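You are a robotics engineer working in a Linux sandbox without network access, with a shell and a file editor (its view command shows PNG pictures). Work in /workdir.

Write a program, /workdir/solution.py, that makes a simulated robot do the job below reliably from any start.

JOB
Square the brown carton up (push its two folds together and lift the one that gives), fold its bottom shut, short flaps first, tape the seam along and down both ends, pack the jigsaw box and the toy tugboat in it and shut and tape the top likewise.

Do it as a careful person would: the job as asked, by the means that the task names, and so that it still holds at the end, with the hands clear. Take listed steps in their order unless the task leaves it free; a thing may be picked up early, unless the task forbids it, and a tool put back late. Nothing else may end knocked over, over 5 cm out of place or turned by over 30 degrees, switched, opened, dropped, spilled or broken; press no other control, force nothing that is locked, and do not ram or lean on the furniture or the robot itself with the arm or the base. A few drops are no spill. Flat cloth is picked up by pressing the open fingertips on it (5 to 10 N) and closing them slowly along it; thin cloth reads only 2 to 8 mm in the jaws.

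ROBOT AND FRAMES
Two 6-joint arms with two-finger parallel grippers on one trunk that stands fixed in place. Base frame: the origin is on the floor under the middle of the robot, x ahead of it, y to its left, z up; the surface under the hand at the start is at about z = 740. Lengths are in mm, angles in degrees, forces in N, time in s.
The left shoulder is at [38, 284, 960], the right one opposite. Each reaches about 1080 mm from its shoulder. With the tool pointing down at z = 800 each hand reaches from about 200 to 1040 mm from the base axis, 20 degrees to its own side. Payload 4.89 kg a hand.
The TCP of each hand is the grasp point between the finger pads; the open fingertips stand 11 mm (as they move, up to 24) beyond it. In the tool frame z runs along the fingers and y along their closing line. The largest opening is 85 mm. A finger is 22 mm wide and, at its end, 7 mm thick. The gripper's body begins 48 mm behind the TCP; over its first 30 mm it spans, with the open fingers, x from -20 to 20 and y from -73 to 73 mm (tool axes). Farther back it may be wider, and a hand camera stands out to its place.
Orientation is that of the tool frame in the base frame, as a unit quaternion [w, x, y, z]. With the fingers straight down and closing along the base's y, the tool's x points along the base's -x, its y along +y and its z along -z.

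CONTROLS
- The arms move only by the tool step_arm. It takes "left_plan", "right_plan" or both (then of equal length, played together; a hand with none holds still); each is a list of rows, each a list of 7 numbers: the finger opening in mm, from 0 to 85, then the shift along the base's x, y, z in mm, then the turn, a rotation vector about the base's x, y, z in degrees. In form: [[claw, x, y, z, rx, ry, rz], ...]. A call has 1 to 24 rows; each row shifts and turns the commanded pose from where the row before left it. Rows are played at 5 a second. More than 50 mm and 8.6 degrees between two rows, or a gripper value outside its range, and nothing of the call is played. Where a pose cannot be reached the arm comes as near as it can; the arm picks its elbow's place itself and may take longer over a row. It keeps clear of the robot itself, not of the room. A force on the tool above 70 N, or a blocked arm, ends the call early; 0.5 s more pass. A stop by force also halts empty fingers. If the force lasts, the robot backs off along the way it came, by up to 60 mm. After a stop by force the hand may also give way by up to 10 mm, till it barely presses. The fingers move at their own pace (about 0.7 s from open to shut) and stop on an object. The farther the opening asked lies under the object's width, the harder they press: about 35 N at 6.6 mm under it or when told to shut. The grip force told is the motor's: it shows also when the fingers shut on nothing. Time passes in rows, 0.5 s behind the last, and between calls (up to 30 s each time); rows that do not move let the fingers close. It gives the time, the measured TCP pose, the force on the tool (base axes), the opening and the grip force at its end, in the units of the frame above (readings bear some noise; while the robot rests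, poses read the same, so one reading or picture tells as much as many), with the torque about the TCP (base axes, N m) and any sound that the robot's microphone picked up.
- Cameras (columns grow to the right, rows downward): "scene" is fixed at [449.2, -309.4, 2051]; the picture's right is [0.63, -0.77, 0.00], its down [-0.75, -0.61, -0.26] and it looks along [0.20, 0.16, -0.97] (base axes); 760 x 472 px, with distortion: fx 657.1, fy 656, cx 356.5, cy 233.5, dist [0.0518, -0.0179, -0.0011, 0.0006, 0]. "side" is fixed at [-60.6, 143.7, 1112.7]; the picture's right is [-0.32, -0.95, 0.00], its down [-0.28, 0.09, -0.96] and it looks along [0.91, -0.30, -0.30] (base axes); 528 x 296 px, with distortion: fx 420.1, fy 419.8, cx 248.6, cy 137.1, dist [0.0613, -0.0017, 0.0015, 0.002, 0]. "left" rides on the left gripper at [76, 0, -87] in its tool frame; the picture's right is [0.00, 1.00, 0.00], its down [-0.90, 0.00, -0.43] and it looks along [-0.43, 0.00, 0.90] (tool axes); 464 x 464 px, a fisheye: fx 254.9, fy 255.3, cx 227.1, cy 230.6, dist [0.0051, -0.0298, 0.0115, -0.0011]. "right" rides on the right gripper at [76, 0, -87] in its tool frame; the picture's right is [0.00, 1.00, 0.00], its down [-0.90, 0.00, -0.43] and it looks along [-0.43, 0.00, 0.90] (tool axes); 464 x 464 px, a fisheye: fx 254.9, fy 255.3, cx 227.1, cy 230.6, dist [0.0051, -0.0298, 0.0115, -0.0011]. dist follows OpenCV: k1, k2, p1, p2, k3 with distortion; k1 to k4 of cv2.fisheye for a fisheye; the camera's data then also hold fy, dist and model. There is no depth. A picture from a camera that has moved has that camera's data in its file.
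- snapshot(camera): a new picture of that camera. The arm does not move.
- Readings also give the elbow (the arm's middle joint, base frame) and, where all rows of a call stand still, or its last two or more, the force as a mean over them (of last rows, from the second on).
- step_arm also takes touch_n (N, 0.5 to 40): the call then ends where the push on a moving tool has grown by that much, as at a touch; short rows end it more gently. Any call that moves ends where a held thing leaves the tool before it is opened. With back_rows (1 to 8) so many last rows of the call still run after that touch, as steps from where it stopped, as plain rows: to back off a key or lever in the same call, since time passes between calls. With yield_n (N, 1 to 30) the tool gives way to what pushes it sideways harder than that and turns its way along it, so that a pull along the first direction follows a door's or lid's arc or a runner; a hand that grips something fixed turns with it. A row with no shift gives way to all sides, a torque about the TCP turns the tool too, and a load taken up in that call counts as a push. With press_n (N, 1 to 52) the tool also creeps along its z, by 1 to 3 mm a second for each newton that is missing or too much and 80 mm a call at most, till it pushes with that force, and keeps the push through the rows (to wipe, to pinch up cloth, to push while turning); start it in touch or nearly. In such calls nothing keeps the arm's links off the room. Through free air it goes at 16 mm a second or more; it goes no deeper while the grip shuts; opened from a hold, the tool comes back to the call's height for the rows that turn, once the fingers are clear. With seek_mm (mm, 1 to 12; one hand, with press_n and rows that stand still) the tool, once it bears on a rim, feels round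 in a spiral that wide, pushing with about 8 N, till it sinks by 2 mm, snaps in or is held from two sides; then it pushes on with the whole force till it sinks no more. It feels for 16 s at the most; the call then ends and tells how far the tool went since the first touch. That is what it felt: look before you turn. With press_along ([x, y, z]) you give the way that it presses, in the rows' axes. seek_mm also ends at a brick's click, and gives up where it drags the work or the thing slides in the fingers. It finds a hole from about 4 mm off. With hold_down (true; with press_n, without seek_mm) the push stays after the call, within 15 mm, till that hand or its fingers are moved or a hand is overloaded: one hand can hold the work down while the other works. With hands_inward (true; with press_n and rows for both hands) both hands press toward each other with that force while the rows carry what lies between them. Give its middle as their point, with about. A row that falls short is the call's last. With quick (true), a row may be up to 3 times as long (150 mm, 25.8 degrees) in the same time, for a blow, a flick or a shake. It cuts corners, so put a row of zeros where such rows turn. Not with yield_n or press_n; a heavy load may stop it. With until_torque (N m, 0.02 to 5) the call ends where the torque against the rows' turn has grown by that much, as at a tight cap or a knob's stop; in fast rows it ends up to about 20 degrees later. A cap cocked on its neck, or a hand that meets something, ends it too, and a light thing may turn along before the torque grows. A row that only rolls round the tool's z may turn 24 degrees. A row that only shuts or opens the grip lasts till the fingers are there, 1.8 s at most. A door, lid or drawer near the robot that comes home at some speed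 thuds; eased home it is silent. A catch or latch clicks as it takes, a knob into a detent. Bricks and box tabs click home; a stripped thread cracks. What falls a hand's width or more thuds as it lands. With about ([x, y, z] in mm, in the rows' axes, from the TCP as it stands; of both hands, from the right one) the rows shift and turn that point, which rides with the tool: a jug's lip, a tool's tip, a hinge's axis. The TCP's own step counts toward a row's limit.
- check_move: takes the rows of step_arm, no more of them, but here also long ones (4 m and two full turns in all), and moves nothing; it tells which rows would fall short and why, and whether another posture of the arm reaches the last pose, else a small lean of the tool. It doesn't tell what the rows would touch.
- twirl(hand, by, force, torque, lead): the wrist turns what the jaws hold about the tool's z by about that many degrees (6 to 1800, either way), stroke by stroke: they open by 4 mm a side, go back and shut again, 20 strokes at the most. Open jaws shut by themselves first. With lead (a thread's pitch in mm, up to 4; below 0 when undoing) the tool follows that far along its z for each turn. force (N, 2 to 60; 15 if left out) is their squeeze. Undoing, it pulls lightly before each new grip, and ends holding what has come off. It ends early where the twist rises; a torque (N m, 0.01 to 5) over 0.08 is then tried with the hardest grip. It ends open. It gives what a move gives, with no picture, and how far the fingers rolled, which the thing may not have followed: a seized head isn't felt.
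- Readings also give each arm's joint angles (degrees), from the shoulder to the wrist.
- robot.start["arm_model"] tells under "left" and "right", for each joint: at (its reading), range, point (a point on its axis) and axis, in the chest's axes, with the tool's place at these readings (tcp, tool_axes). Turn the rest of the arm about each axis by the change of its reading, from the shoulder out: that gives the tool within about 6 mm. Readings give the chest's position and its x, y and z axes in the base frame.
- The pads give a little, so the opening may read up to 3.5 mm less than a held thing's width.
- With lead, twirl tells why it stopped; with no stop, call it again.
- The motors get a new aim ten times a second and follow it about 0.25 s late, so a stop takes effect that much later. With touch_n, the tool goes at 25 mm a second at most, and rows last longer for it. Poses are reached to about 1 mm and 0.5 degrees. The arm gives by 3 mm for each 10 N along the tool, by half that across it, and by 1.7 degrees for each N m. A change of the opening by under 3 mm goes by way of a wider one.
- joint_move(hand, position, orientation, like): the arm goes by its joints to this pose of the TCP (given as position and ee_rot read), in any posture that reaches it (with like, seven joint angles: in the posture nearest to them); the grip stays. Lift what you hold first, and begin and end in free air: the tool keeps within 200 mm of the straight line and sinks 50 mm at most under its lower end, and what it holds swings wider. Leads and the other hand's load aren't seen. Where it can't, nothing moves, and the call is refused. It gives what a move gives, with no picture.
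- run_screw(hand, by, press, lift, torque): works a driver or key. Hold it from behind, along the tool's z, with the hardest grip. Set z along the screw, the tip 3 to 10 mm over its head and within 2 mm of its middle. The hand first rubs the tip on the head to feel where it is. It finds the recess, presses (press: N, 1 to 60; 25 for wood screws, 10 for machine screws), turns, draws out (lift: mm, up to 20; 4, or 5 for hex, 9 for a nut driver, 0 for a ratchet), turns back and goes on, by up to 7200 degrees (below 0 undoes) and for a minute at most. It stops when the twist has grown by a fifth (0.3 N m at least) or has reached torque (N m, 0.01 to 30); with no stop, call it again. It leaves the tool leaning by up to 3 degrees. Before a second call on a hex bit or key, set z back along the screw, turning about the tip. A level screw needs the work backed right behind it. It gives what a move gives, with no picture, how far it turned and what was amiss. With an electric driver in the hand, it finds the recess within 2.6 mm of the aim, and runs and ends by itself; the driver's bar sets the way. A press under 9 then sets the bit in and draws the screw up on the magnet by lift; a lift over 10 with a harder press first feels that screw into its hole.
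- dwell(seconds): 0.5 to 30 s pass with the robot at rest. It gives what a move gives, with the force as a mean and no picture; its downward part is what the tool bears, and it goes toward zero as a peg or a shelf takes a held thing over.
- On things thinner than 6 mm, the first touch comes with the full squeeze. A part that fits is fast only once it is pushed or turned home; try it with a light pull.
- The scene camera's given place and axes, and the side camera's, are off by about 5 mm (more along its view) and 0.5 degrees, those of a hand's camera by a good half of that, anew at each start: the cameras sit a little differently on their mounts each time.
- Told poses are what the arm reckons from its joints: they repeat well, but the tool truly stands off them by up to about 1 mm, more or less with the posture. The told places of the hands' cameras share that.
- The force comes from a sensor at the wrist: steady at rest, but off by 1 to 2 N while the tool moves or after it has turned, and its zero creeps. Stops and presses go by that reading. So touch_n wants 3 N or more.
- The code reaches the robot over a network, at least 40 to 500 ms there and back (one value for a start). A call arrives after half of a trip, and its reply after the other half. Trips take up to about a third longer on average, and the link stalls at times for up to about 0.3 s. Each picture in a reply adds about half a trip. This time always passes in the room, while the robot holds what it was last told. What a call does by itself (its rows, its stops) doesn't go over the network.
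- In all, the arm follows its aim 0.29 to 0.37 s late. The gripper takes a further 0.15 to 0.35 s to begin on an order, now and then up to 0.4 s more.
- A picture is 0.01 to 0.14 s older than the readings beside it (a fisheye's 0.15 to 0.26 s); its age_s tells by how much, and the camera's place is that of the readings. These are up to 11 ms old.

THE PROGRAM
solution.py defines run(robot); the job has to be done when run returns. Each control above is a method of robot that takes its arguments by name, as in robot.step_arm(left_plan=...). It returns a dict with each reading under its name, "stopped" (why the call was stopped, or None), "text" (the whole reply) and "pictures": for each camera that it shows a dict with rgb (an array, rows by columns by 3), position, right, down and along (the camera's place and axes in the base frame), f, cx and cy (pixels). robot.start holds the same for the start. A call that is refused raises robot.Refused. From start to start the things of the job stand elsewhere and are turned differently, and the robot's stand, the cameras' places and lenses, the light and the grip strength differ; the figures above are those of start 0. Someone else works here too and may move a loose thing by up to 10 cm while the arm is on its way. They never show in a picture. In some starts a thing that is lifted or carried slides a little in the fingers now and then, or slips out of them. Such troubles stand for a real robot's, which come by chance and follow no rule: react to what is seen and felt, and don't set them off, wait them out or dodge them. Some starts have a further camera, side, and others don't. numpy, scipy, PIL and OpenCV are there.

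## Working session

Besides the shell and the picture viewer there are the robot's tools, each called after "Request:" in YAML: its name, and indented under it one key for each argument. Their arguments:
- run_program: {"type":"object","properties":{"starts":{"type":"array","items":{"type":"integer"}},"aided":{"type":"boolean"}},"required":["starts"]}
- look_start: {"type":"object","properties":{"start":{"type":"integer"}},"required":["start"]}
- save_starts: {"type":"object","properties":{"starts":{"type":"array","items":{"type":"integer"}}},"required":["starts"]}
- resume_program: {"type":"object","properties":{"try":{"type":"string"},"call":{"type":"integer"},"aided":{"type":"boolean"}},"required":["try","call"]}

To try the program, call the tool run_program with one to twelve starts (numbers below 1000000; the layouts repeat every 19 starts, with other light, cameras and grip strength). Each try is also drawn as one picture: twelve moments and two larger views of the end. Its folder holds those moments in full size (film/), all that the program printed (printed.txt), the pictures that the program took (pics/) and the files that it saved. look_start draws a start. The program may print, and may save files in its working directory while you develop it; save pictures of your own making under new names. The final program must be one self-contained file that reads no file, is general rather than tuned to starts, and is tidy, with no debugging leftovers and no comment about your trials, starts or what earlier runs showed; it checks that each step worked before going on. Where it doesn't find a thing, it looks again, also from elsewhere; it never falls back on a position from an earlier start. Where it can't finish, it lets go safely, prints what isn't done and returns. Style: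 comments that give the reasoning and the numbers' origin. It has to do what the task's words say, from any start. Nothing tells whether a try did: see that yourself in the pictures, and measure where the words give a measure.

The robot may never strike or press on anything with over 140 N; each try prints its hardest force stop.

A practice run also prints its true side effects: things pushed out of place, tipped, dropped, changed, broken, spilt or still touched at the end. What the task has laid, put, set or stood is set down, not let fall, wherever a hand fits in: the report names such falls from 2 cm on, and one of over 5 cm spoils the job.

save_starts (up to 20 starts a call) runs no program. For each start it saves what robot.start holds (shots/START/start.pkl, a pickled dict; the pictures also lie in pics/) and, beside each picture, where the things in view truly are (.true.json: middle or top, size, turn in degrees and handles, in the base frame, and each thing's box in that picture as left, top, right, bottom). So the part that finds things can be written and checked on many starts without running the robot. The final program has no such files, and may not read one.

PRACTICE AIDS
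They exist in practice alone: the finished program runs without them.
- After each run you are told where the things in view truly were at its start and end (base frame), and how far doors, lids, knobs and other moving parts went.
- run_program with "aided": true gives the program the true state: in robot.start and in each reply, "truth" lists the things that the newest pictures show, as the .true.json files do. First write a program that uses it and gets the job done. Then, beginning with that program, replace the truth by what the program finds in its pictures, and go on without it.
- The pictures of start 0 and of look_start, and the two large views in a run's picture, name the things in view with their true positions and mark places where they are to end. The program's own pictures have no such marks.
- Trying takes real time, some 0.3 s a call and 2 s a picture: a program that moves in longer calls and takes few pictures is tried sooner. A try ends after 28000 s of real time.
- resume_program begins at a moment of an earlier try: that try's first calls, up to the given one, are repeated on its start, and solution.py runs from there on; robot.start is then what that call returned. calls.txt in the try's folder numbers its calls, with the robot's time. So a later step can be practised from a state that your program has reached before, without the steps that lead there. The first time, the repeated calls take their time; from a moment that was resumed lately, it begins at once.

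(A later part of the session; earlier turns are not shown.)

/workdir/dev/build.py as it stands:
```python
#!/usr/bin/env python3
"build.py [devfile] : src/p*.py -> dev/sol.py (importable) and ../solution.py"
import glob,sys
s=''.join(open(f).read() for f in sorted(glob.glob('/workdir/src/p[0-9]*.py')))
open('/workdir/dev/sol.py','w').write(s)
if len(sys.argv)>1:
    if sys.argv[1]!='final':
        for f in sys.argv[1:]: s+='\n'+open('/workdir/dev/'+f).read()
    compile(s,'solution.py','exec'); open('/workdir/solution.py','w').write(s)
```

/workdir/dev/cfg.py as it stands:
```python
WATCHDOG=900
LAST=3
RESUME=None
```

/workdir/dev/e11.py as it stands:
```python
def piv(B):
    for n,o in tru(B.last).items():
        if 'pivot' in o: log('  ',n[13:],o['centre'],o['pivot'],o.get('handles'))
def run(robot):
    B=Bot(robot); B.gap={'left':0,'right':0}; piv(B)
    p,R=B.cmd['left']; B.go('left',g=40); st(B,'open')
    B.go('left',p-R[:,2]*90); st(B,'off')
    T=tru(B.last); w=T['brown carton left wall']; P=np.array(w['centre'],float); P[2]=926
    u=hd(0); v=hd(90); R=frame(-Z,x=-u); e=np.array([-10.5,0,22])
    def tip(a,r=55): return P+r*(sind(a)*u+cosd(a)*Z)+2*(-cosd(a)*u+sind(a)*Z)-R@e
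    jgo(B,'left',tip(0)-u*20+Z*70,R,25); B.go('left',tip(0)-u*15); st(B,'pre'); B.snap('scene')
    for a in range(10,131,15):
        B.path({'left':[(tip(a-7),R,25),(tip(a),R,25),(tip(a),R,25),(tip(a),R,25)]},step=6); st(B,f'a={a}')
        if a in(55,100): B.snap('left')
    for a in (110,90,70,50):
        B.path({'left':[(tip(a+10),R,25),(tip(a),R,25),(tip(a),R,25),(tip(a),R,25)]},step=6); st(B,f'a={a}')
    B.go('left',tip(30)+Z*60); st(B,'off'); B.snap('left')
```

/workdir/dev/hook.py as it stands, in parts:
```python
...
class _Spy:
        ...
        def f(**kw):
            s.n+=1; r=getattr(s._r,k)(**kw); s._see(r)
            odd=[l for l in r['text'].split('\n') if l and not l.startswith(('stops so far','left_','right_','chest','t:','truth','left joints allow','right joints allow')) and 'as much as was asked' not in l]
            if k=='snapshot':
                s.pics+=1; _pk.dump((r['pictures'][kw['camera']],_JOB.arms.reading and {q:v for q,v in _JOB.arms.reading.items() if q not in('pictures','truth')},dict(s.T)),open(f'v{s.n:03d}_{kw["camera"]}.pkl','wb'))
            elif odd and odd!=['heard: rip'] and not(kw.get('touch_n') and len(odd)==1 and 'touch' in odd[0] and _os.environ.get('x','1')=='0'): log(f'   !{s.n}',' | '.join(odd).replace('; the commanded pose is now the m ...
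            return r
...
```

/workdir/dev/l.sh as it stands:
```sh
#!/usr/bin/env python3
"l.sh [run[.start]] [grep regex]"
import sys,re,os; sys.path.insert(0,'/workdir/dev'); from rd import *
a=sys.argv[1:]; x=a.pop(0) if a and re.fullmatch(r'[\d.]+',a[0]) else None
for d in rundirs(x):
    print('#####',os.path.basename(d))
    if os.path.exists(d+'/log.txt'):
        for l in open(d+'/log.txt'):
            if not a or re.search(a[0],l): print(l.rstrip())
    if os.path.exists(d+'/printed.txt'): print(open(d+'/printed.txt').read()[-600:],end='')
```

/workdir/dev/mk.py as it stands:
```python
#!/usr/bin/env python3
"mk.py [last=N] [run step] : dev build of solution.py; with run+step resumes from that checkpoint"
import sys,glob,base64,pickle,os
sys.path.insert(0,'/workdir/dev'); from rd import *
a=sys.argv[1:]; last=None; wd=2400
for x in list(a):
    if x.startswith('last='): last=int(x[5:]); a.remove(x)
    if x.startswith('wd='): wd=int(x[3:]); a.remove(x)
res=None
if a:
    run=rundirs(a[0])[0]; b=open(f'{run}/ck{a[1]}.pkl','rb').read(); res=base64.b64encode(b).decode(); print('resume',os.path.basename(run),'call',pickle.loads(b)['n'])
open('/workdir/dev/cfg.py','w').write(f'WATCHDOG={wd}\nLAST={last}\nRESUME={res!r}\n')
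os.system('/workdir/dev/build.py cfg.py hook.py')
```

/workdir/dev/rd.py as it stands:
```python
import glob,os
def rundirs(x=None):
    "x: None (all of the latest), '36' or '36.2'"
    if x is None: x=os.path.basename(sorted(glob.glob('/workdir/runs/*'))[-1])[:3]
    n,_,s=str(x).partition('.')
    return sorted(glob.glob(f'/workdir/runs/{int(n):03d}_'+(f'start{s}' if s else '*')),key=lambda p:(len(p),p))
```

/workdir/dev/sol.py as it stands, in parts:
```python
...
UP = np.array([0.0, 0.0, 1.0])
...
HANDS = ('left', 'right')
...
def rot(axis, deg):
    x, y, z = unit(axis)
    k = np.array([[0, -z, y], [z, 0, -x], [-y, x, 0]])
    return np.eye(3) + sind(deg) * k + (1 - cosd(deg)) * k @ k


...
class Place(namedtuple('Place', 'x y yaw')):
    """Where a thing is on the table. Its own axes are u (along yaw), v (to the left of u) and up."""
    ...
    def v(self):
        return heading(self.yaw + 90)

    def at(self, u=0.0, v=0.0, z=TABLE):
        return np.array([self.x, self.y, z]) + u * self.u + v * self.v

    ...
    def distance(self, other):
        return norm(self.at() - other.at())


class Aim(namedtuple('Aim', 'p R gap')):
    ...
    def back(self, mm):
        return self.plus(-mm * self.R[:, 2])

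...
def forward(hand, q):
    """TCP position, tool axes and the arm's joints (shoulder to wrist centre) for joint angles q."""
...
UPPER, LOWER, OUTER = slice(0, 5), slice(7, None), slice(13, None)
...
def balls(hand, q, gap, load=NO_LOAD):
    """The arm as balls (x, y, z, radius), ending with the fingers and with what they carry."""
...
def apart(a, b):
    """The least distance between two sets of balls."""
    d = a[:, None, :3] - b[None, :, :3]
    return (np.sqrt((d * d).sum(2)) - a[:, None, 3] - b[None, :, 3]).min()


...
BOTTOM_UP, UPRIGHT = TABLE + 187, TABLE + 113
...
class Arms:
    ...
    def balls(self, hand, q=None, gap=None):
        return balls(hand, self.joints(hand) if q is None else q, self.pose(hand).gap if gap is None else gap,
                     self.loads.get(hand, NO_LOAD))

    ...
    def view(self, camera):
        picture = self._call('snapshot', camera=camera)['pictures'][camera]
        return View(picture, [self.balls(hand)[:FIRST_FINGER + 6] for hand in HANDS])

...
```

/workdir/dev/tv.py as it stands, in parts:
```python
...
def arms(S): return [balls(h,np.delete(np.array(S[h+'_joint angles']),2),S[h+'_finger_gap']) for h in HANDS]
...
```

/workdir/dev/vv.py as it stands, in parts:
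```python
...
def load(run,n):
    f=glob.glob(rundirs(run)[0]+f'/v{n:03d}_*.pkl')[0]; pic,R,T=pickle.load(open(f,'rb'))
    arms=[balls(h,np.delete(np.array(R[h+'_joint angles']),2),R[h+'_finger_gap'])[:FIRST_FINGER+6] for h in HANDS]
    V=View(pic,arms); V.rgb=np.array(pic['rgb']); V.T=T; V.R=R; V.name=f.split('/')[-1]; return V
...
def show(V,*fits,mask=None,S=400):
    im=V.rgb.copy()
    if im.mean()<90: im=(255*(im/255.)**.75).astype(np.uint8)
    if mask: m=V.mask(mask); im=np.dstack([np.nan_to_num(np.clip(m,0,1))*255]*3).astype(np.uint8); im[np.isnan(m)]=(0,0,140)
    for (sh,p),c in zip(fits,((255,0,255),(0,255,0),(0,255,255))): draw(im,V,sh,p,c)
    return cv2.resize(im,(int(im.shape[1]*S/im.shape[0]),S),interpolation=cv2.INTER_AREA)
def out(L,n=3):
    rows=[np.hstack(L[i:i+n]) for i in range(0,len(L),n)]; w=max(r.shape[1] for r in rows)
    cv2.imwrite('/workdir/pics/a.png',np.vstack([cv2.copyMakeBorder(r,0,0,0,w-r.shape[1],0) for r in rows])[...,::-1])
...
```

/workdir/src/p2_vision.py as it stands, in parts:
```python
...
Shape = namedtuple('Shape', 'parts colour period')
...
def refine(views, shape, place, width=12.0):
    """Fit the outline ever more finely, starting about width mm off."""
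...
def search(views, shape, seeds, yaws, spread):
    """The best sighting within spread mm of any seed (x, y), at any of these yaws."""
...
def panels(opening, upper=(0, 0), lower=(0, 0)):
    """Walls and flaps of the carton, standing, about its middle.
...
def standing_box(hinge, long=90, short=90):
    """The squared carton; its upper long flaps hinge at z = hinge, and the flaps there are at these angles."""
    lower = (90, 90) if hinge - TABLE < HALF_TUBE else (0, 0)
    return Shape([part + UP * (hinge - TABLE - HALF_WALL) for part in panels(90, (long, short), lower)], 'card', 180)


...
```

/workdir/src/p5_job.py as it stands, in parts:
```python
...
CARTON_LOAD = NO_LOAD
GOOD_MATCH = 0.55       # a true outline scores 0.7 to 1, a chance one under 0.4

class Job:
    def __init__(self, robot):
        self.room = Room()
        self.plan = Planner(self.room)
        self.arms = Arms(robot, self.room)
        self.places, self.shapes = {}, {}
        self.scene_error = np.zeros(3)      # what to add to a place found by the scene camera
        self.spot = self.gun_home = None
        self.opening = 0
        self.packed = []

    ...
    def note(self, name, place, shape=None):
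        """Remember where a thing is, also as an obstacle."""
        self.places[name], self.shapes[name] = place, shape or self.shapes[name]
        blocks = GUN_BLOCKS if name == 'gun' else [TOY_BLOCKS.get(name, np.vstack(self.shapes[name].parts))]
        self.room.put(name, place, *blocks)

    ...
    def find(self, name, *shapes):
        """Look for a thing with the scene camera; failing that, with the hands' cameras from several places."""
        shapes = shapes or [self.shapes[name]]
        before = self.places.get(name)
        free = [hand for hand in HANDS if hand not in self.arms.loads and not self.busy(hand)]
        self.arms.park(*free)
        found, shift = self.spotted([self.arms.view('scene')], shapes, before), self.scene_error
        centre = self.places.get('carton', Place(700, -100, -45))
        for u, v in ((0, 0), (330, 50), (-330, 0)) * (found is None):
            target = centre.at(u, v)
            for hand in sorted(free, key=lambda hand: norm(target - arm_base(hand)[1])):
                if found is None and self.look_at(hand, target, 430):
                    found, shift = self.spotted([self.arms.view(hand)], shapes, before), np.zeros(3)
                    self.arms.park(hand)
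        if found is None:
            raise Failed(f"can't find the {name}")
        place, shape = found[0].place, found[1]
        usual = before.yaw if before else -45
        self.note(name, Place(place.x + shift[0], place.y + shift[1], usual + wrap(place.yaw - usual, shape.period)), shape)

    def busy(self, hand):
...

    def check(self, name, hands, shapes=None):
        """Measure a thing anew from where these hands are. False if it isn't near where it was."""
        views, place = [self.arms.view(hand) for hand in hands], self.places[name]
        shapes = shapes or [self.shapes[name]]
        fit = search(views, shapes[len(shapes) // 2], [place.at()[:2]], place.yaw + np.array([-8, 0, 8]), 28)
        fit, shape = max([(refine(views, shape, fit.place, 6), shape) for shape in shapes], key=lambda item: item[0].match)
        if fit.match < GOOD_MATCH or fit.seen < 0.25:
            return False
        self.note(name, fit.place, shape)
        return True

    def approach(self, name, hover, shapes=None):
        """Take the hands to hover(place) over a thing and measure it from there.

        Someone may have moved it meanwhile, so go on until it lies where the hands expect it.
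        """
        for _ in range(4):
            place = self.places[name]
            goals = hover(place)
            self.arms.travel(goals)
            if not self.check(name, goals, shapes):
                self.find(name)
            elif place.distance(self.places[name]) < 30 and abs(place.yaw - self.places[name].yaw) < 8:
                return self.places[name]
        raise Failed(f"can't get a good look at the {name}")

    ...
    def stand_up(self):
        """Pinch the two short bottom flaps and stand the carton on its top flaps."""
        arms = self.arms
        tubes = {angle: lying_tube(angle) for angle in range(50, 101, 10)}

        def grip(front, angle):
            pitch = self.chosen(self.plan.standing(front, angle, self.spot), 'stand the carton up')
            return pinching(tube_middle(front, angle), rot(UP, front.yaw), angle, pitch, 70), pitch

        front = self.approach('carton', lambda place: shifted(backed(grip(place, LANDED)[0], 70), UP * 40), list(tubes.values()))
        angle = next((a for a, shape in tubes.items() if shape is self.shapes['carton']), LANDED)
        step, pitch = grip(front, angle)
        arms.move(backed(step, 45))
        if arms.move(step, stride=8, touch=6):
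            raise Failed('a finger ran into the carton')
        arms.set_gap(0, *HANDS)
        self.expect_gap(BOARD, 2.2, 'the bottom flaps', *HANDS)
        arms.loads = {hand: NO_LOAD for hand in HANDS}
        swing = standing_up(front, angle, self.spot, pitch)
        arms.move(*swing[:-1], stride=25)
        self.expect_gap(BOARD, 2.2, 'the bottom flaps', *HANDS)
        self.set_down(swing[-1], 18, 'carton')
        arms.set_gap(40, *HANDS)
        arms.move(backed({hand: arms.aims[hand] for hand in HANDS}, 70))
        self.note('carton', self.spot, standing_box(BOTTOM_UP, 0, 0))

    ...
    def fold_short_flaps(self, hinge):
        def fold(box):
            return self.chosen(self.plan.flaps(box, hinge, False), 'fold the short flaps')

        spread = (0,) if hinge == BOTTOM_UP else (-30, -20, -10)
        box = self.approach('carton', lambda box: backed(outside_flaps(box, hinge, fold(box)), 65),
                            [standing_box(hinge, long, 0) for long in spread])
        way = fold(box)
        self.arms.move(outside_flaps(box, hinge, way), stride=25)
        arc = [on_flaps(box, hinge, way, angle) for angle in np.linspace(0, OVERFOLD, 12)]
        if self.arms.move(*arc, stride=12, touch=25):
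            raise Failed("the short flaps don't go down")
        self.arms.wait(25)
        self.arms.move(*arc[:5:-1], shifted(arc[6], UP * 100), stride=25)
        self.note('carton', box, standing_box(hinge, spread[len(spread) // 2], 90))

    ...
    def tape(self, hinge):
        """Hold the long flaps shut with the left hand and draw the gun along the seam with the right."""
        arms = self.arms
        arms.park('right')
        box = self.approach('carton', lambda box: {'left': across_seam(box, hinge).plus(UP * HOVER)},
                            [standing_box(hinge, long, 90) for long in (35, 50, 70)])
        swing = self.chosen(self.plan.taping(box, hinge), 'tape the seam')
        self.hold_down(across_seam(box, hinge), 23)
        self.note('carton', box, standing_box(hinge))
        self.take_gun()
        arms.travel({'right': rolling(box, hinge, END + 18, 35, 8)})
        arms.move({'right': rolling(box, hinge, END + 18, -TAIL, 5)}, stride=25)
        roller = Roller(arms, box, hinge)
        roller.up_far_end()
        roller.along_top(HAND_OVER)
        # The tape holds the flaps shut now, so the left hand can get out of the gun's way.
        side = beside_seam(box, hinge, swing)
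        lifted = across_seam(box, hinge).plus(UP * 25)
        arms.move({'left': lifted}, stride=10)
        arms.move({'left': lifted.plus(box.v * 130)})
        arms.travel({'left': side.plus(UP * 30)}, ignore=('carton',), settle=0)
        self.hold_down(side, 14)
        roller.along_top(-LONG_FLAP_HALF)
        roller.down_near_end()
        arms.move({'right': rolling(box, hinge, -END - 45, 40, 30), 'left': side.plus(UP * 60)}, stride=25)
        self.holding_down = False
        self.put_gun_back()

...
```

View /workdir/pics/a.png

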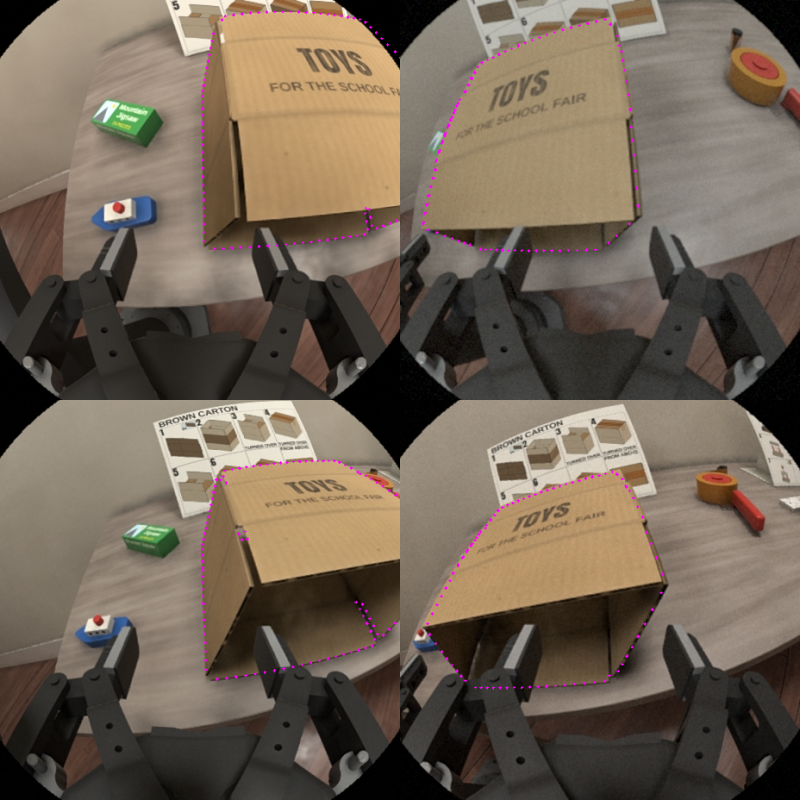

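```bash
cd /workdir; python3 - <<'E'
p='src/p5_job.py'; s=open(p).read()
old=s[s.index("    def check(self, name"):s.index("    def approach(")]
new='''    def check(self, name, hands, shapes=None):
        """Measure a thing anew from where these hands are. False if it isn't near where it was.

        shapes are the ways it may look by now, as its creases spring back.
        """
        views, place = [self.arms.view(hand) for hand in hands], self.places[name]
        shapes = shapes or [self.shapes[name]]

        def best(start):
            return max([(refine(views, shape, start, 10), shape) for shape in shapes], key=lambda item: item[0].match)
        fit, shape = best(place)
        if fit.match < 0.7:
            nearby = search(views, shape, [place.at()[:2]], place.yaw + np.array([-10, 0, 10]), 42)
            fit, shape = max((fit, shape), best(nearby.place), key=lambda item: item[0].match)
        if fit.match < GOOD_MATCH or fit.seen < 0.25:
            return False
        # A hand's camera is off by 3 to 5 mm, in another direction from each side: where the thing
        # has stayed put since it was last measured or held, the mean of the two is better.
        steady = name in self.measured and place.distance(fit.place) < 10 and abs(place.yaw - fit.place.yaw) < 3
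        self.note(name, Place(*np.mean([place, fit.place], axis=0)) if steady else fit.place, shape)
        self.measured.add(name)
        return True

'''
s=s.replace(old,new)
s=s.replace("        self.opening = 0\n","        self.measured = set()               # things whose places come from a close look\n")
s=s.replace("""        usual = before.yaw if before else -45
""","""        usual = before.yaw if before else -45
        self.measured.discard(name)
""")
s=s.replace("for angle in range(50, 101, 10)}","for angle in range(54, 91, 4)}")
s=s.replace("(-30, -20, -10)","SPREAD").replace("GOOD_MATCH = 0.55 ","SPREAD = range(-36, 1, 6)      # where the long top flaps may rest after they have been bent outward\nGOOD_MATCH = 0.55 ")
s=s.replace("for long in (35, 50, 70)]","for long in range(25, 76, 10)]")
open(p,'w').write(s)
E
cd dev; ./mk.py wd=1500
```

```text
(no output)
```

Request:
run_program:
  starts: [1,2,3,6]
  aided: true

```text
start 1: the program ran to its end; ended at 109 s after 34 calls; force stops 0; side effects: none; picture: runs/038_start1/film.png
truly, at the start (base frame, mm): brown carton middle [718.0, -127.0, 742.0], turned -63.0 degrees; jigsaw box middle [679.0, 155.0, 760.0], turned -152.0 degrees; brown carton inside top [673.0, -150.0, 818.0], turned -63.0 degrees; toy tugboat middle [575.0, 50.0, 763.0], turned -8.0 degrees; brown carton right bottom flap middle [722.0, -333.0, 744.0], turned to -0.0 degrees (shut 90.0, open 0.0); brown carton back bottom flap middle [702.0, -304.0, 751.0], turned to 0.0 degrees (shut 90.0, open 0.0); brown carton right wall middle [802.0, -292.0, 744.0], turned to 2.0 degrees (shut 90.0, open 0.0); brown carton back wall middle [786.0, -261.0, 751.0], turned to 178.0 degrees (shut 90.0, open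 0.0); brown carton front bottom flap middle [634.0, -170.0, 742.0], turned to 0.0 degrees (shut 90.0, open 0.0); brown carton right top flap middle [882.0, -251.0, 744.0], turned to -0.0 degrees (shut 90.0, open 0.0); brown carton back top flap middle [869.0, -218.0, 751.0], turned to 0.0 degrees (shut 90.0, open 0.0); brown carton left bottom flap middle [622.0, -137.0, 748.0], turned to 0.0 degrees (shut 90.0, open 0.0); brown carton left wall middle [702.0, -96.0, 748.0], turned to 2.0 degrees (shut 90.0, open 0.0); brown carton left top flap middle [782.0, -55.0, 748.0], turned to 0.0 degrees (shut 90.0, open 0.0); red tape gun middle [1018.0, -414.0, 769.0], turned 52.0 degrees
truly, at the end (base frame, mm): brown carton middle [722.0, -173.0, 742.0], turned -55.0 degrees; jigsaw box middle [679.0, 155.0, 760.0], turned -152.0 degrees; brown carton inside top [681.0, -201.0, 818.0], turned -55.0 degrees; toy tugboat middle [523.0, 17.0, 763.0], turned -9.0 degrees; brown carton right bottom flap middle [729.0, -339.0, 812.0], turned to -0.0 degrees (shut 90.0, open 0.0); brown carton left bottom flap middle [601.0, -156.0, 814.0], turned to 0.0 degrees (shut 90.0, open 0.0); brown carton back bottom flap middle [678.0, -273.0, 884.0], turned to 0.0 degrees (shut 90.0, open 0.0); brown carton front bottom flap middle [645.0, -226.0, 742.0], turned to 0.0 degrees (shut 90.0, open 0.0); brown carton right wall middle [802.0, -288.0, 812.0], turned to 67.5 degrees (shut 90.0, open 0.0); brown carton left wall middle [675.0, -105.0, 814.0], turned to 67.5 degrees (shut 90.0, open 0.0); brown carton back wall middle [755.0, -220.0, 884.0], turned to 112.5 degrees (shut 90.0, open 0.0); brown carton right top flap middle [876.0, -237.0, 812.0], turned to -0.0 degrees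 (shut 90.0, open 0.0); brown carton left top flap middle [749.0, -53.0, 814.0], turned to 0.0 degrees (shut 90.0, open 0.0); brown carton back top flap middle [832.0, -166.0, 884.0], turned to 0.0 degrees (shut 90.0, open 0.0); brown carton front top flap middle [799.0, -119.0, 742.0], turned to 0.0 degrees (shut 90.0, open 0.0); red tape gun middle [1018.0, -414.0, 769.0], turned 52.0 degrees
truly, parts that move: brown carton right bottom flap turns from 90 (shut) to 0 (open) degrees: -0 at the start, -0 to -0 on the way, -0 at the end; brown carton back bottom flap turns from 90 (shut) to 0 (open) degrees: 0 at the start, 0 to 0 on the way, 0 at the end; brown carton right wall turns from 90 (shut) to 0 (open) degrees: 2 at the start, 2 to 128.7 on the way, 67.5 at the end; brown carton back wall turns from 90 (shut) to 0 (open) degrees: 178 at the start, 51.3 to 178 on the way, 112.5 at the end; brown carton front bottom flap turns from 90 (shut) to 0 (open) degrees: 0 at the start, 0 to 0 on the way, 0 at the end; brown carton right top flap turns from 90 (shut) to 0 (open) degrees: -0 at the start, -0 to -0 on the way, -0 at the end; brown carton back top flap turns from 90 (shut) to 0 (open) degrees: 0 at the start, 0 to 0 on the way, 0 at the end; brown carton left bottom flap turns from 90 (shut) to 0 (open) degrees: 0 at the start, 0 to 0 on the way, 0 at the end

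start 2: the program ran to its end; ended at 156 s after 51 calls; force stops 0; side effects: toy carton left bottom is still touched; toy carton right bottom is still touched; picture: runs/038_start2/film.png
truly, at the start (base frame, mm): brown carton middle [639.0, -128.0, 742.0], turned -29.0 degrees; jigsaw box middle [569.0, 128.0, 760.0], turned -85.0 degrees; brown carton inside top [615.0, -171.0, 818.0], turned -29.0 degrees; toy tugboat middle [438.0, 15.0, 763.0], turned 132.0 degrees; brown carton back bottom flap middle [724.0, -283.0, 751.0], turned to 0.0 degrees (shut 90.0, open 0.0); brown carton left top flap middle [651.0, -32.0, 748.0], turned to 0.0 degrees (shut 90.0, open 0.0); brown carton front bottom flap middle [593.0, -210.0, 742.0], turned to 0.0 degrees (shut 90.0, open 0.0); brown carton back wall middle [770.0, -200.0, 751.0], turned to 178.0 degrees (shut 90.0, open 0.0); brown carton front top flap middle [684.0, -46.0, 742.0], turned to 0.0 degrees (shut 90.0, open 0.0); brown carton left bottom flap middle [564.0, -190.0, 748.0], turned to 0.0 degrees (shut 90.0, open 0.0); brown carton left wall middle [608.0, -111.0, 748.0], turned to 2.0 degrees (shut 90.0, open 0.0); red tape gun middle [961.0, -420.0, 769.0], turned 59.0 degrees; brown carton back top flap middle [815.0, -118.0, 751.0], turned to 0.0 degrees (shut 90.0, open 0.0)
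truly, at the end (base frame, mm): brown carton middle [680.0, -209.0, 871.0], turned 22.0 degrees; jigsaw box middle [569.0, 128.0, 760.0], turned -85.0 degrees; brown carton inside top [651.0, -138.0, 921.0], turned 22.0 degrees; toy tugboat middle [438.0, 15.0, 763.0], turned 132.0 degrees; brown carton left bottom flap middle [586.0, -166.0, 932.0], turned to 77.4 degrees (shut 90.0, open 0.0); brown carton right bottom flap middle [724.0, -107.0, 934.0], turned to 73.8 degrees (shut 90.0, open 0.0); brown carton front bottom flap middle [680.0, -210.0, 965.0], turned to -1.5 degrees (shut 90.0, open 0.0); brown carton left wall middle [551.0, -178.0, 871.0], turned to 87.2 degrees (shut 90.0, open 0.0); brown carton right wall middle [758.0, -94.0, 871.0], turned to 87.2 degrees (shut 90.0, open 0.0); brown carton back bottom flap middle [629.0, -63.0, 965.0], turned to -1.5 degrees (shut 90.0, open 0.0); brown carton back wall middle [629.0, -64.0, 871.0], turned to 92.8 degrees (shut 90.0, open 0.0); brown carton left top flap middle [551.0, -178.0, 782.0], turned to 0.0 degrees (shut 90.0, open 0.0); brown carton right top flap middle [758.0, -95.0, 782.0], turned to -0.0 degrees (shut 90.0, open 0.0); brown carton front top flap middle [680.0, -208.0, 778.0], turned to 0.8 degrees (shut 90.0, open 0.0); brown carton back top flap middle [629.0, -64.0, 778.0], turned to -0.5 degrees (shut 90.0, open 0.0); leaflet middle [986.0, 53.0, 873.0], turned -48.0 degrees
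truly, parts that move: brown carton back bottom flap turns from 90 (shut) to 0 (open) degrees: 0 at the start, -1.5 to 0.5 on the way, -1.5 at the end; brown carton left top flap turns from 90 (shut) to 0 (open) degrees: 0 at the start, 0 to 0 on the way, 0 at the end; brown carton front bottom flap turns from 90 (shut) to 0 (open) degrees: 0 at the start, -1.5 to 0.1 on the way, -1.5 at the end; brown carton back wall turns from 90 (shut) to 0 (open) degrees: 178 at the start, 51.2 to 178 on the way, 92.8 at the end; brown carton front top flap turns from 90 (shut) to 0 (open) degrees: 0 at the start, 0 to 0.8 on the way, 0.8 at the end; brown carton left bottom flap turns from 90 (shut) to 0 (open) degrees: 0 at the start, 0 to 77.8 on the way, 77.4 at the end; brown carton left wall turns from 90 (shut) to 0 (open) degrees: 2 at the start, 2 to 128.8 on the way, 87.2 at the end; brown carton back top flap turns from 90 (shut) to 0 (open) degrees: 0 at the start, -0.5 to 0 on the way, -0.5 at the end

start 3: the program ran to its end; ended at 103 s after 33 calls; force stops 0; side effects: none; picture: runs/038_start3/film.png
truly, at the start (base frame, mm): brown carton middle [679.0, -103.0, 742.0], turned -66.0 degrees; jigsaw box middle [706.0, 149.0, 760.0], turned -93.0 degrees; brown carton inside top [634.0, -123.0, 818.0], turned -66.0 degrees; toy tugboat middle [484.0, 58.0, 763.0], turned 125.0 degrees; brown carton right bottom flap middle [672.0, -308.0, 744.0], turned to -0.0 degrees (shut 90.0, open 0.0); brown carton back bottom flap middle [654.0, -278.0, 751.0], turned to 0.0 degrees (shut 90.0, open 0.0); brown carton right wall middle [754.0, -272.0, 744.0], turned to 2.0 degrees (shut 90.0, open 0.0); brown carton back wall middle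 [740.0, -240.0, 751.0], turned to 178.0 degrees (shut 90.0, open 0.0); brown carton right top flap middle [836.0, -235.0, 744.0], turned to -0.0 degrees (shut 90.0, open 0.0); brown carton back top flap middle [826.0, -202.0, 751.0], turned to 0.0 degrees (shut 90.0, open 0.0); brown carton front bottom flap middle [593.0, -141.0, 742.0], turned to 0.0 degrees (shut 90.0, open 0.0); brown carton left bottom flap middle [583.0, -107.0, 748.0], turned to 0.0 degrees (shut 90.0, open 0.0); brown carton left top flap middle [747.0, -34.0, 748.0], turned to 0.0 degrees (shut 90.0, open 0.0); brown carton left wall middle [665.0, -70.0, 748.0], turned to 2.0 degrees (shut 90.0, open 0.0); brown carton front top flap middle [765.0, -65.0, 742.0], turned to 0.0 degrees (shut 90.0, open 0.0); leaflet middle [1036.0, 53.0, 873.0], turned -48.0 degrees
truly, at the end (base frame, mm): brown carton middle [680.0, -146.0, 742.0], turned -55.0 degrees; jigsaw box middle [706.0, 149.0, 760.0], turned -93.0 degrees; brown carton inside top [639.0, -175.0, 818.0], turned -55.0 degrees; toy tugboat middle [484.0, 58.0, 763.0], turned 125.0 degrees; brown carton right bottom flap middle [688.0, -315.0, 811.0], turned to -0.0 degrees (shut 90.0, open 0.0); brown carton left bottom flap middle [560.0, -132.0, 813.0], turned to 0.0 degrees (shut 90.0, open 0.0); brown carton back bottom flap middle [638.0, -251.0, 882.0], turned to 0.0 degrees (shut 90.0, open 0.0); brown carton front bottom flap middle [603.0, -200.0, 742.0], turned to 0.0 degrees (shut 90.0, open 0.0); brown carton right wall middle [762.0, -263.0, 811.0], turned to 65.5 degrees (shut 90.0, open 0.0); brown carton left wall middle [633.0, -80.0, 813.0], turned to 65.5 degrees (shut 90.0, open 0.0); brown carton back wall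 middle [715.0, -197.0, 882.0], turned to 114.5 degrees (shut 90.0, open 0.0); brown carton right top flap middle [835.0, -211.0, 811.0], turned to -0.0 degrees (shut 90.0, open 0.0); brown carton left top flap middle [707.0, -28.0, 813.0], turned to 0.0 degrees (shut 90.0, open 0.0); brown carton back top flap middle [792.0, -143.0, 882.0], turned to 0.0 degrees (shut 90.0, open 0.0); brown carton front top flap middle [757.0, -92.0, 742.0], turned to 0.0 degrees (shut 90.0, open 0.0)
truly, parts that move: brown carton right bottom flap turns from 90 (shut) to 0 (open) degrees: -0 at the start, -0 to -0 on the way, -0 at the end; brown carton back bottom flap turns from 90 (shut) to 0 (open) degrees: 0 at the start, 0 to 0 on the way, 0 at the end; brown carton right wall turns from 90 (shut) to 0 (open) degrees: 2 at the start, 2 to 128.6 on the way, 65.5 at the end; brown carton back wall turns from 90 (shut) to 0 (open) degrees: 178 at the start, 51.4 to 178 on the way, 114.5 at the end; brown carton right top flap turns from 90 (shut) to 0 (open) degrees: -0 at the start, -0 to -0 on the way, -0 at the end; brown carton back top flap turns from 90 (shut) to 0 (open) degrees: 0 at the start, 0 to 0 on the way, 0 at the end; brown carton front bottom flap turns from 90 (shut) to 0 (open) degrees: 0 at the start, 0 to 0 on the way, 0 at the end; brown carton left bottom flap turns from 90 (shut) to 0 (open) degrees: 0 at the start, 0 to 0 on the way, 0 at the end

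start 6: the program ran to its end; ended at 36 s after 12 calls; force stops 0; side effects: none; picture: runs/038_start6/film.png
truly, at the start (base frame, mm): brown carton middle [616.0, -41.0, 742.0], turned -61.0 degrees; jigsaw box middle [607.0, 234.0, 760.0], turned -92.0 degrees; brown carton inside top [573.0, -65.0, 818.0], turned -61.0 degrees; toy tugboat middle [473.0, 194.0, 763.0], turned -154.0 degrees; brown carton back bottom flap middle [607.0, -218.0, 751.0], turned to 0.0 degrees (shut 90.0, open 0.0); brown carton right bottom flap middle [628.0, -247.0, 744.0], turned to -0.0 degrees (shut 90.0, open 0.0); brown carton back wall middle [689.0, -172.0, 751.0], turned to 178.0 degrees (shut 90.0, open 0.0); brown carton right wall middle [706.0, -203.0, 744.0], turned to 2.0 degrees (shut 90.0, open 0.0); brown carton front bottom flap middle [534.0, -87.0, 742.0], turned to 0.0 degrees (shut 90.0, open 0.0); brown carton back top flap middle [771.0, -126.0, 751.0], turned to 0.0 degrees (shut 90.0, open 0.0); brown carton right top flap middle [785.0, -159.0, 744.0], turned to -0.0 degrees (shut 90.0, open 0.0); brown carton left bottom flap middle [520.0, -54.0, 748.0], turned to 0.0 degrees (shut 90.0, open 0.0); brown carton left wall middle [599.0, -11.0, 748.0], turned to 2.0 degrees (shut 90.0, open 0.0); brown carton front top flap middle [698.0, 4.0, 742.0], turned to 0.0 degrees (shut 90.0, open 0.0); leaflet middle [936.0, 153.0, 873.0], turned -48.0 degrees; brown carton left top flap middle [677.0, 33.0, 748.0], turned to 0.0 degrees (shut 90.0, open 0.0)
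truly, at the end (base frame, mm): brown carton middle [616.0, -41.0, 742.0], turned -61.0 degrees; jigsaw box middle [607.0, 234.0, 760.0], turned -92.0 degrees; brown carton inside top [573.0, -65.0, 818.0], turned -61.0 degrees; toy tugboat middle [473.0, 194.0, 763.0], turned -154.0 degrees; brown carton right wall middle [706.0, -203.0, 744.0], turned to 2.0 degrees (shut 90.0, open 0.0); brown carton left wall middle [599.0, -11.0, 748.0], turned to 2.0 degrees (shut 90.0, open 0.0); brown carton back wall middle [689.0, -172.0, 751.0], turned to 178.0 degrees (shut 90.0, open 0.0); brown carton right bottom flap middle [628.0, -247.0, 744.0], turned to -0.0 degrees (shut 90.0, open 0.0); brown carton left top flap middle [677.0, 33.0, 748.0], turned to 0.0 degrees (shut 90.0, open 0.0); brown carton left bottom flap middle [520.0, -54.0, 748.0], turned to 0.0 degrees (shut 90.0, open 0.0); brown carton right top flap middle [785.0, -159.0, 744.0], turned to -0.0 degrees (shut 90.0, open 0.0); brown carton back bottom flap middle [607.0, -218.0, 751.0], turned to 0.0 degrees (shut 90.0, open 0.0); brown carton back top flap middle [771.0, -126.0, 751.0], turned to 0.0 degrees (shut 90.0, open 0.0); brown carton front top flap middle [698.0, 4.0, 742.0], turned to 0.0 degrees (shut 90.0, open 0.0); brown carton front bottom flap middle [534.0, -87.0, 742.0], turned to 0.0 degrees (shut 90.0, open 0.0); red tape gun middle [989.0, -237.0, 769.0], turned 31.0 degrees
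truly, parts that move: brown carton back bottom flap turns from 90 (shut) to 0 (open) degrees: 0 at the start, 0 to 0 on the way, 0 at the end; brown carton right bottom flap turns from 90 (shut) to 0 (open) degrees: -0 at the start, -0 to -0 on the way, -0 at the end; brown carton back wall turns from 90 (shut) to 0 (open) degrees: 178 at the start, 178 to 178 on the way, 178 at the end; brown carton right wall turns from 90 (shut) to 0 (open) degrees: 2 at the start, 2 to 2 on the way, 2 at the end; brown carton front bottom flap turns from 90 (shut) to 0 (open) degrees: 0 at the start, 0 to 0 on the way, 0 at the end; brown carton back top flap turns from 90 (shut) to 0 (open) degrees: 0 at the start, 0 to 0 on the way, 0 at the end; brown carton right top flap turns from 90 (shut) to 0 (open) degrees: -0 at the start, -0 to -0 on the way, -0 at the end; brown carton left bottom flap turns from 90 (shut) to 0 (open) degrees: 0 at the start, 0 to 0 on the way, 0 at the end
```

```bash
cd /workdir/dev; ./l.sh
```

```text
##### 038_start1
== 0 find the things call 0 t=0 real=0 C[718,-127,742] y-63 t0 W=2
  check#7 carton True m0.95 s1.00 [752,-199,-63] err[-0.0,-4.7,0.2] C[718,-127,742] y-63 t0 W=2
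== 1 square the carton up call 7 t=26 real=26 C[718,-127,742] y-63 t0 W=2
  check#11 carton True m0.74 s0.57 [753,-197,-63] err[0.8,-3.0,-0.4] C[718,-127,742] y-63 t0 W=2
  spot [680,-162,-20] landing [719,-170,-55]
== 2 stand it bottom up call 24 t=78 real=92 C[722,-173,742] y-55 t0 W=68
  check#31 carton True m0.82 s0.80 [721,-171,-55] err[-0.9,2.3,0.0] C[722,-173,742] y-55 t0 W=68
   !33 left hand out of reach, approached as far as the arm can: row 1 (row 1: the arm would meet the robot's body; short by 6.0 mm and 0.0 degrees)
  FAIL#33 Failed('an arm was stopped: t: 108.2') move:1014 < stand_up:1380 C[722,-173,742] y-55 t0 W=68
ABORT Failed('an arm was stopped: t: 108.2')
== 99 end call 34 t=108 real=124 C[722,-173,742] y-55 t0 W=68
##### 038_start2
== 0 find the things call 0 t=0 real=0 C[639,-128,742] y-29 t0 W=2
  check#6 carton True m0.99 s1.00 [708,-168,-29] err[3.4,-3.6,-0.4] C[639,-128,742] y-29 t0 W=2
== 1 square the carton up call 6 t=23 real=24 C[639,-128,742] y-29 t0 W=2
  check#11 carton True m0.92 s1.00 [705,-166,-28] err[0.6,-1.2,0.9] C[639,-128,742] y-29 t0 W=2
  spot [660,-131,20] landing [639,-130,-55]
   !20 stopped in row 15 (left hand): the held thing left the tool
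== 2 stand it bottom up call 25 t=77 real=91 C[641,-134,742] y-55 t0 W=69
  check#31 carton True m0.78 s0.75 [640,-130,-55] err[-1.0,3.7,-0.1] C[641,-134,742] y-55 t0 W=69
== 3 fold the short bottom flaps call 40 t=118 real=146 C[684,-205,871] y21 t90 W=86
  check#48 carton True m0.74 s0.50 [666,-143,16] err[4.1,-11.5,-0.7] C[684,-205,871] y21 t90 W=86
  FAIL#50 Failed("the short flaps don't go down") fold_short_flaps:1419 C[680,-209,871] y22 t90 Lb=78 W=87 Rb=74
ABORT Failed("the short flaps don't go down")
== 99 end call 51 t=156 real=195 C[680,-209,871] y22 t90 Lb=78 W=87 Rb=74
##### 038_start3
== 0 find the things call 0 t=0 real=0 C[679,-103,742] y-66 t0 W=2
  check#6 carton True m0.97 s1.00 [707,-170,-67] err[-2.9,1.3,-0.6] C[679,-103,742] y-66 t0 W=2
== 1 square the carton up call 6 t=23 real=25 C[679,-103,742] y-66 t0 W=2
  check#10 carton True m0.80 s1.00 [708,-171,-66] err[-1.5,0.1,0.1] C[679,-103,742] y-66 t0 W=2
  spot [660,-136,-20] landing [677,-143,-55]
== 2 stand it bottom up call 23 t=74 real=89 C[680,-146,742] y-55 t0 W=66
  check#30 carton True m0.76 s0.79 [681,-143,-55] err[0.5,2.6,0.0] C[680,-146,742] y-55 t0 W=66
   !32 left hand out of reach, approached as far as the arm can: row 4 (row 4: the arm would meet the robot's body; short by 7.0 mm and 0.0 degrees)
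  FAIL#32 Failed('an arm was stopped: t: 103.0') move:1014 < stand_up:1380 C[680,-146,742] y-55 t0 W=66
ABORT Failed('an arm was stopped: t: 103.0')
== 99 end call 33 t=103 real=121 C[680,-146,742] y-55 t0 W=66
##### 038_start6
== 0 find the things call 0 t=0 real=0 C[616,-41,742] y-61 t0 W=2
  check#7 carton True m0.95 s1.00 [649,-105,-62] err[-3.0,1.5,-1.3] C[616,-41,742] y-61 t0 W=2
== 1 square the carton up call 7 t=25 real=25 C[616,-41,742] y-61 t0 W=2
  check#11 carton True m0.89 s1.00 [651,-107,-62] err[-1.1,-0.5,-1.3] C[616,-41,742] y-61 t0 W=2
  FAIL#11 Failed('there is no room on the table to work on the carton') plan_standing:1363 < square:1309 C[616,-41,742] y-61 t0 W=2
ABORT Failed('there is no room on the table to work on the carton')
== 99 end call 12 t=35 real=36 C[616,-41,742] y-61 t0 W=2
```

```bash
cd /workdir/dev; cat > t3.py <<'E'
from vv import *
np.set_printoptions(suppress=True,precision=0,linewidth=200)
for run,n in (('38.1',34),('38.3',33)):
    V=load(run,n); R=V.R; q=np.delete(np.array(R['left_joint angles']),2); A=balls('left',q,70); print(q,R['left_position'],'self',apart(A[OUTER],A[UPPER]),'col',(np.hypot(A[7:,0],A[7:,1])-A[7:,3]).min()); print(forward('left',q)[2])
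L=[]
Vs=[load('38.2',n) for n in (47,48)]; P=Place(656.4,-133,21)
for V in Vs: L.append(show(V,(standing_box(BOTTOM_UP,0,0),P),(standing_box(BOTTOM_UP,0,0),Place(666,-143,16))))
L.append(show(load('38.2',51),S=400))
L.append(show(load('38.1',34),S=400))
out(L,2)
d=pickle.load(open(rundirs('38.6')[0]+'/ck1.pkl','rb')); print([(np.degrees(np.arctan2(n[1],n[0])),o) for n,o in d['room'][1]],{k:v[0][0] for k,v in d['room'][0].items()})
E
timeout 100 python3 t3.py
```

```text
[ 58.  65.  52.  92. 157. -84.] [553.5, -192.5, 827.0] self 346.8572842554091 col 253.71078046638218
[[ -57.  346.  960.]
 [ 150.   20. 1138.]
 [ 261.   91. 1138.]
 [ 447. -203.  956.]
 [ 340. -271.  956.]
 [ 388. -347.  913.]]
[ 58.  61.  62.  93. 157. -83.] [528.8, -157.6, 819.4] self 336.2782709903887 col 245.43209503687922
[[ -57.  346.  960.]
 [ 142.   32. 1167.]
 [ 253.  102. 1167.]
 [ 428. -176.  953.]
 [ 321. -243.  953.]
 [ 367. -317.  903.]]
[(np.float64(42.0), np.float64(222.27660988168037)), (np.float64(-48.000000000000036), np.float64(27.62911589297996)), (np.float64(-162.00000000000003), np.float64(-585.1384699909258))] {'leaflet': array([935., 161., 784.]), 'carton': array([ 649., -105.,  745.]), 'gun': array([1016., -207.,  769.]), 'jigsaw box': array([604., 237., 760.]), 'toy tugboat': array([467., 192., 763.])}
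```

View /workdir/pics/a.png

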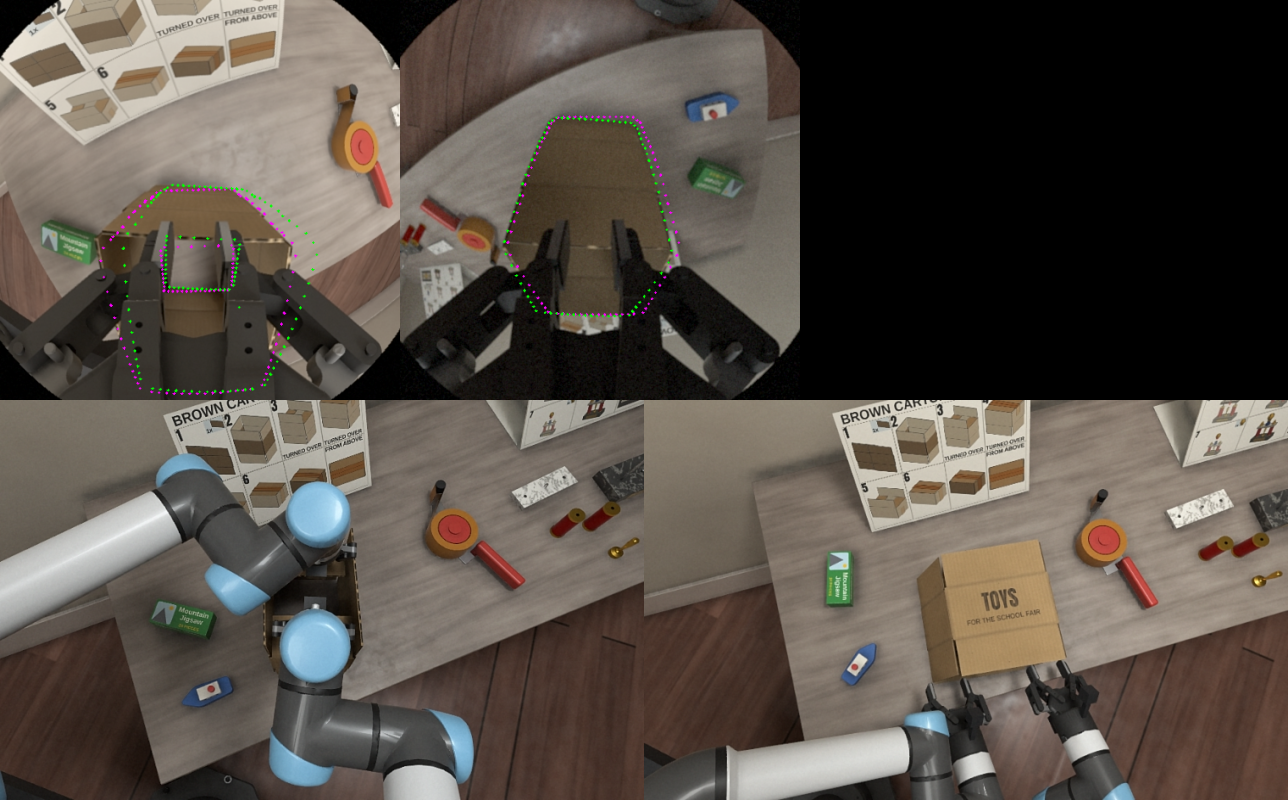

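```bash
cd /workdir/dev; cat > t3.py <<'E'
from vv import *
np.set_printoptions(suppress=True,precision=0,linewidth=200)
for run,n in (('38.1',34),('38.3',33)):
    V=load(run,n); R=V.R; q=np.delete(np.array(R['left_joint angles']),2); A=balls('left',q,70); print([round(apart(A[k:k+1],A[6:12])) for k in range(14,24)])
Vs=[load('38.2',n) for n in (47,48)]; 
for V in Vs:
  for n,o in V.T.items():
    if 'wall' in n or n=='brown carton': print(n[13:],o['centre'],o.get('now'),o.get('yaw'),end=' | ')
  print()
L=[]
P=Place(657,-133,21); sh=Shape([p+UP*131.5 for p in panels(94)],'card',180)
for V in Vs: L.append(show(V,(sh,P),S=560))
out(L,2)
for o in (86,88,90,92,94):
    sh=Shape([p+UP*131.5 for p in panels(o)],'card',180); f=refine(Vs,sh,P,10); print(o,np.round(f.place),round(f.match,2))
E
timeout 100 python3 t3.py
```

```text
[44, 68, 38, 19, 14, 27, 30, 27, 56, 100]
[44, 68, 39, 19, 14, 27, 30, 27, 57, 100]
 [684.0, -205.0, 871.0] None 21.0 | back wall [639.0, -58.0, 871.0] 94.4 None | left wall [557.0, -172.0, 871.0] 85.6 None | right wall [765.0, -91.0, 871.0] 85.6 None | 
 [684.0, -205.0, 871.0] None 21.0 | back wall [639.0, -58.0, 871.0] 94.4 None | left wall [557.0, -172.0, 871.0] 85.6 None | right wall [765.0, -91.0, 871.0] 85.6 None | 
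86 [ 662. -131.   24.] 0.93
88 [ 661. -130.   26.] 0.8
90 [ 665. -143.   16.] 0.75
92 [ 667. -148.   13.] 0.75
94 [ 668. -150.   12.] 0.75
```

View /workdir/pics/a.png

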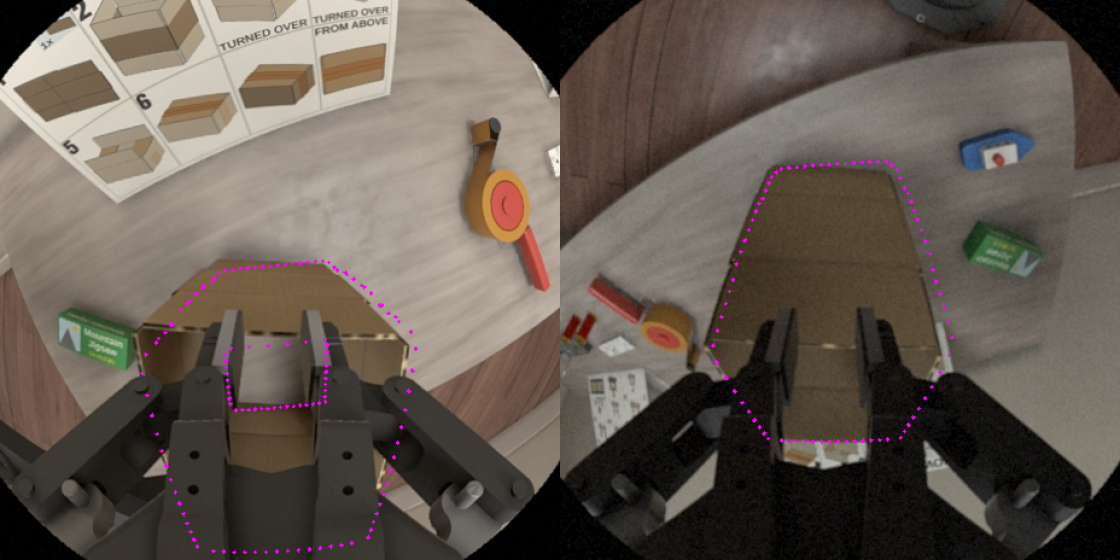

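```bash
cd /workdir/dev; cat > t3.py <<'E'
from vv import *
np.set_printoptions(suppress=True,precision=1,linewidth=200)
for n in (48,51):
    V=load('38.2',n); R=V.R; P=Place(654.5,-136.5,22)
    print(R['text'].split('\n')[-3:])
    for h in HANDS:
        print(h,(np.array(R[h+'_position'])-P.at())@rot(UP,22),np.array(R[h+'_wrist_force'])@rot(UP,22),R[h+'_wrist_torque'],R[h+'_joint angles'])
    A=[balls(h,np.delete(np.array(R[h+'_joint angles']),2),25) for h in HANDS]; print(apart(*A))
E
timeout 100 python3 t3.py; grep -n "short" -A12 e11.py | head -60
```

```text
["right joints allow a turn about the tool's z of: [180.0, -160.0]", 'chest position: [0.1, 0.1, 959.9]', 'chest axes: [[1.0, 0.0, 0.0], [0.0, 1.0, 0.0], [0.0, 0.0, 1.0]]']
left [127.2  -0.4 308. ] [1.  2.3 2.3] [-0.33, 0.11, -0.15] [29.7, 54.1, 0.0, 27.7, 91.6, 100.5, -131.5]
right [-163.     8.8  305.7] [-0.4  3.8  0.1] [-0.31, -0.14, -0.18] [10.6, -8.8, 0.0, 119.4, 129.6, 87.2, -9.5]
145.6784679985838
['chest position: [0.2, 0.1, 959.9]', 'chest axes: [[1.0, 0.0, 0.0], [0.0, 1.0, 0.0], [0.0, 0.0, 1.0]]', "stopped in row 17 (right hand): the force on the tool changed by as much as was asked; the commanded pose now lies on the row's line, as far along as the tool got"]
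left [ 69.9 -16.9 222.5] [0.  1.2 2.2] [0.04, -0.03, -0.01] [33.4, 50.3, 0.0, 47.3, 107.9, 100.5, -131.1]
right [-64.3  -2.6 221.3] [-1.3 -0.   1.8] [0.01, -0.01, -0.01] [12.0, 10.8, 0.0, 113.4, 143.3, 88.7, -4.8]
18.318518235459706
```

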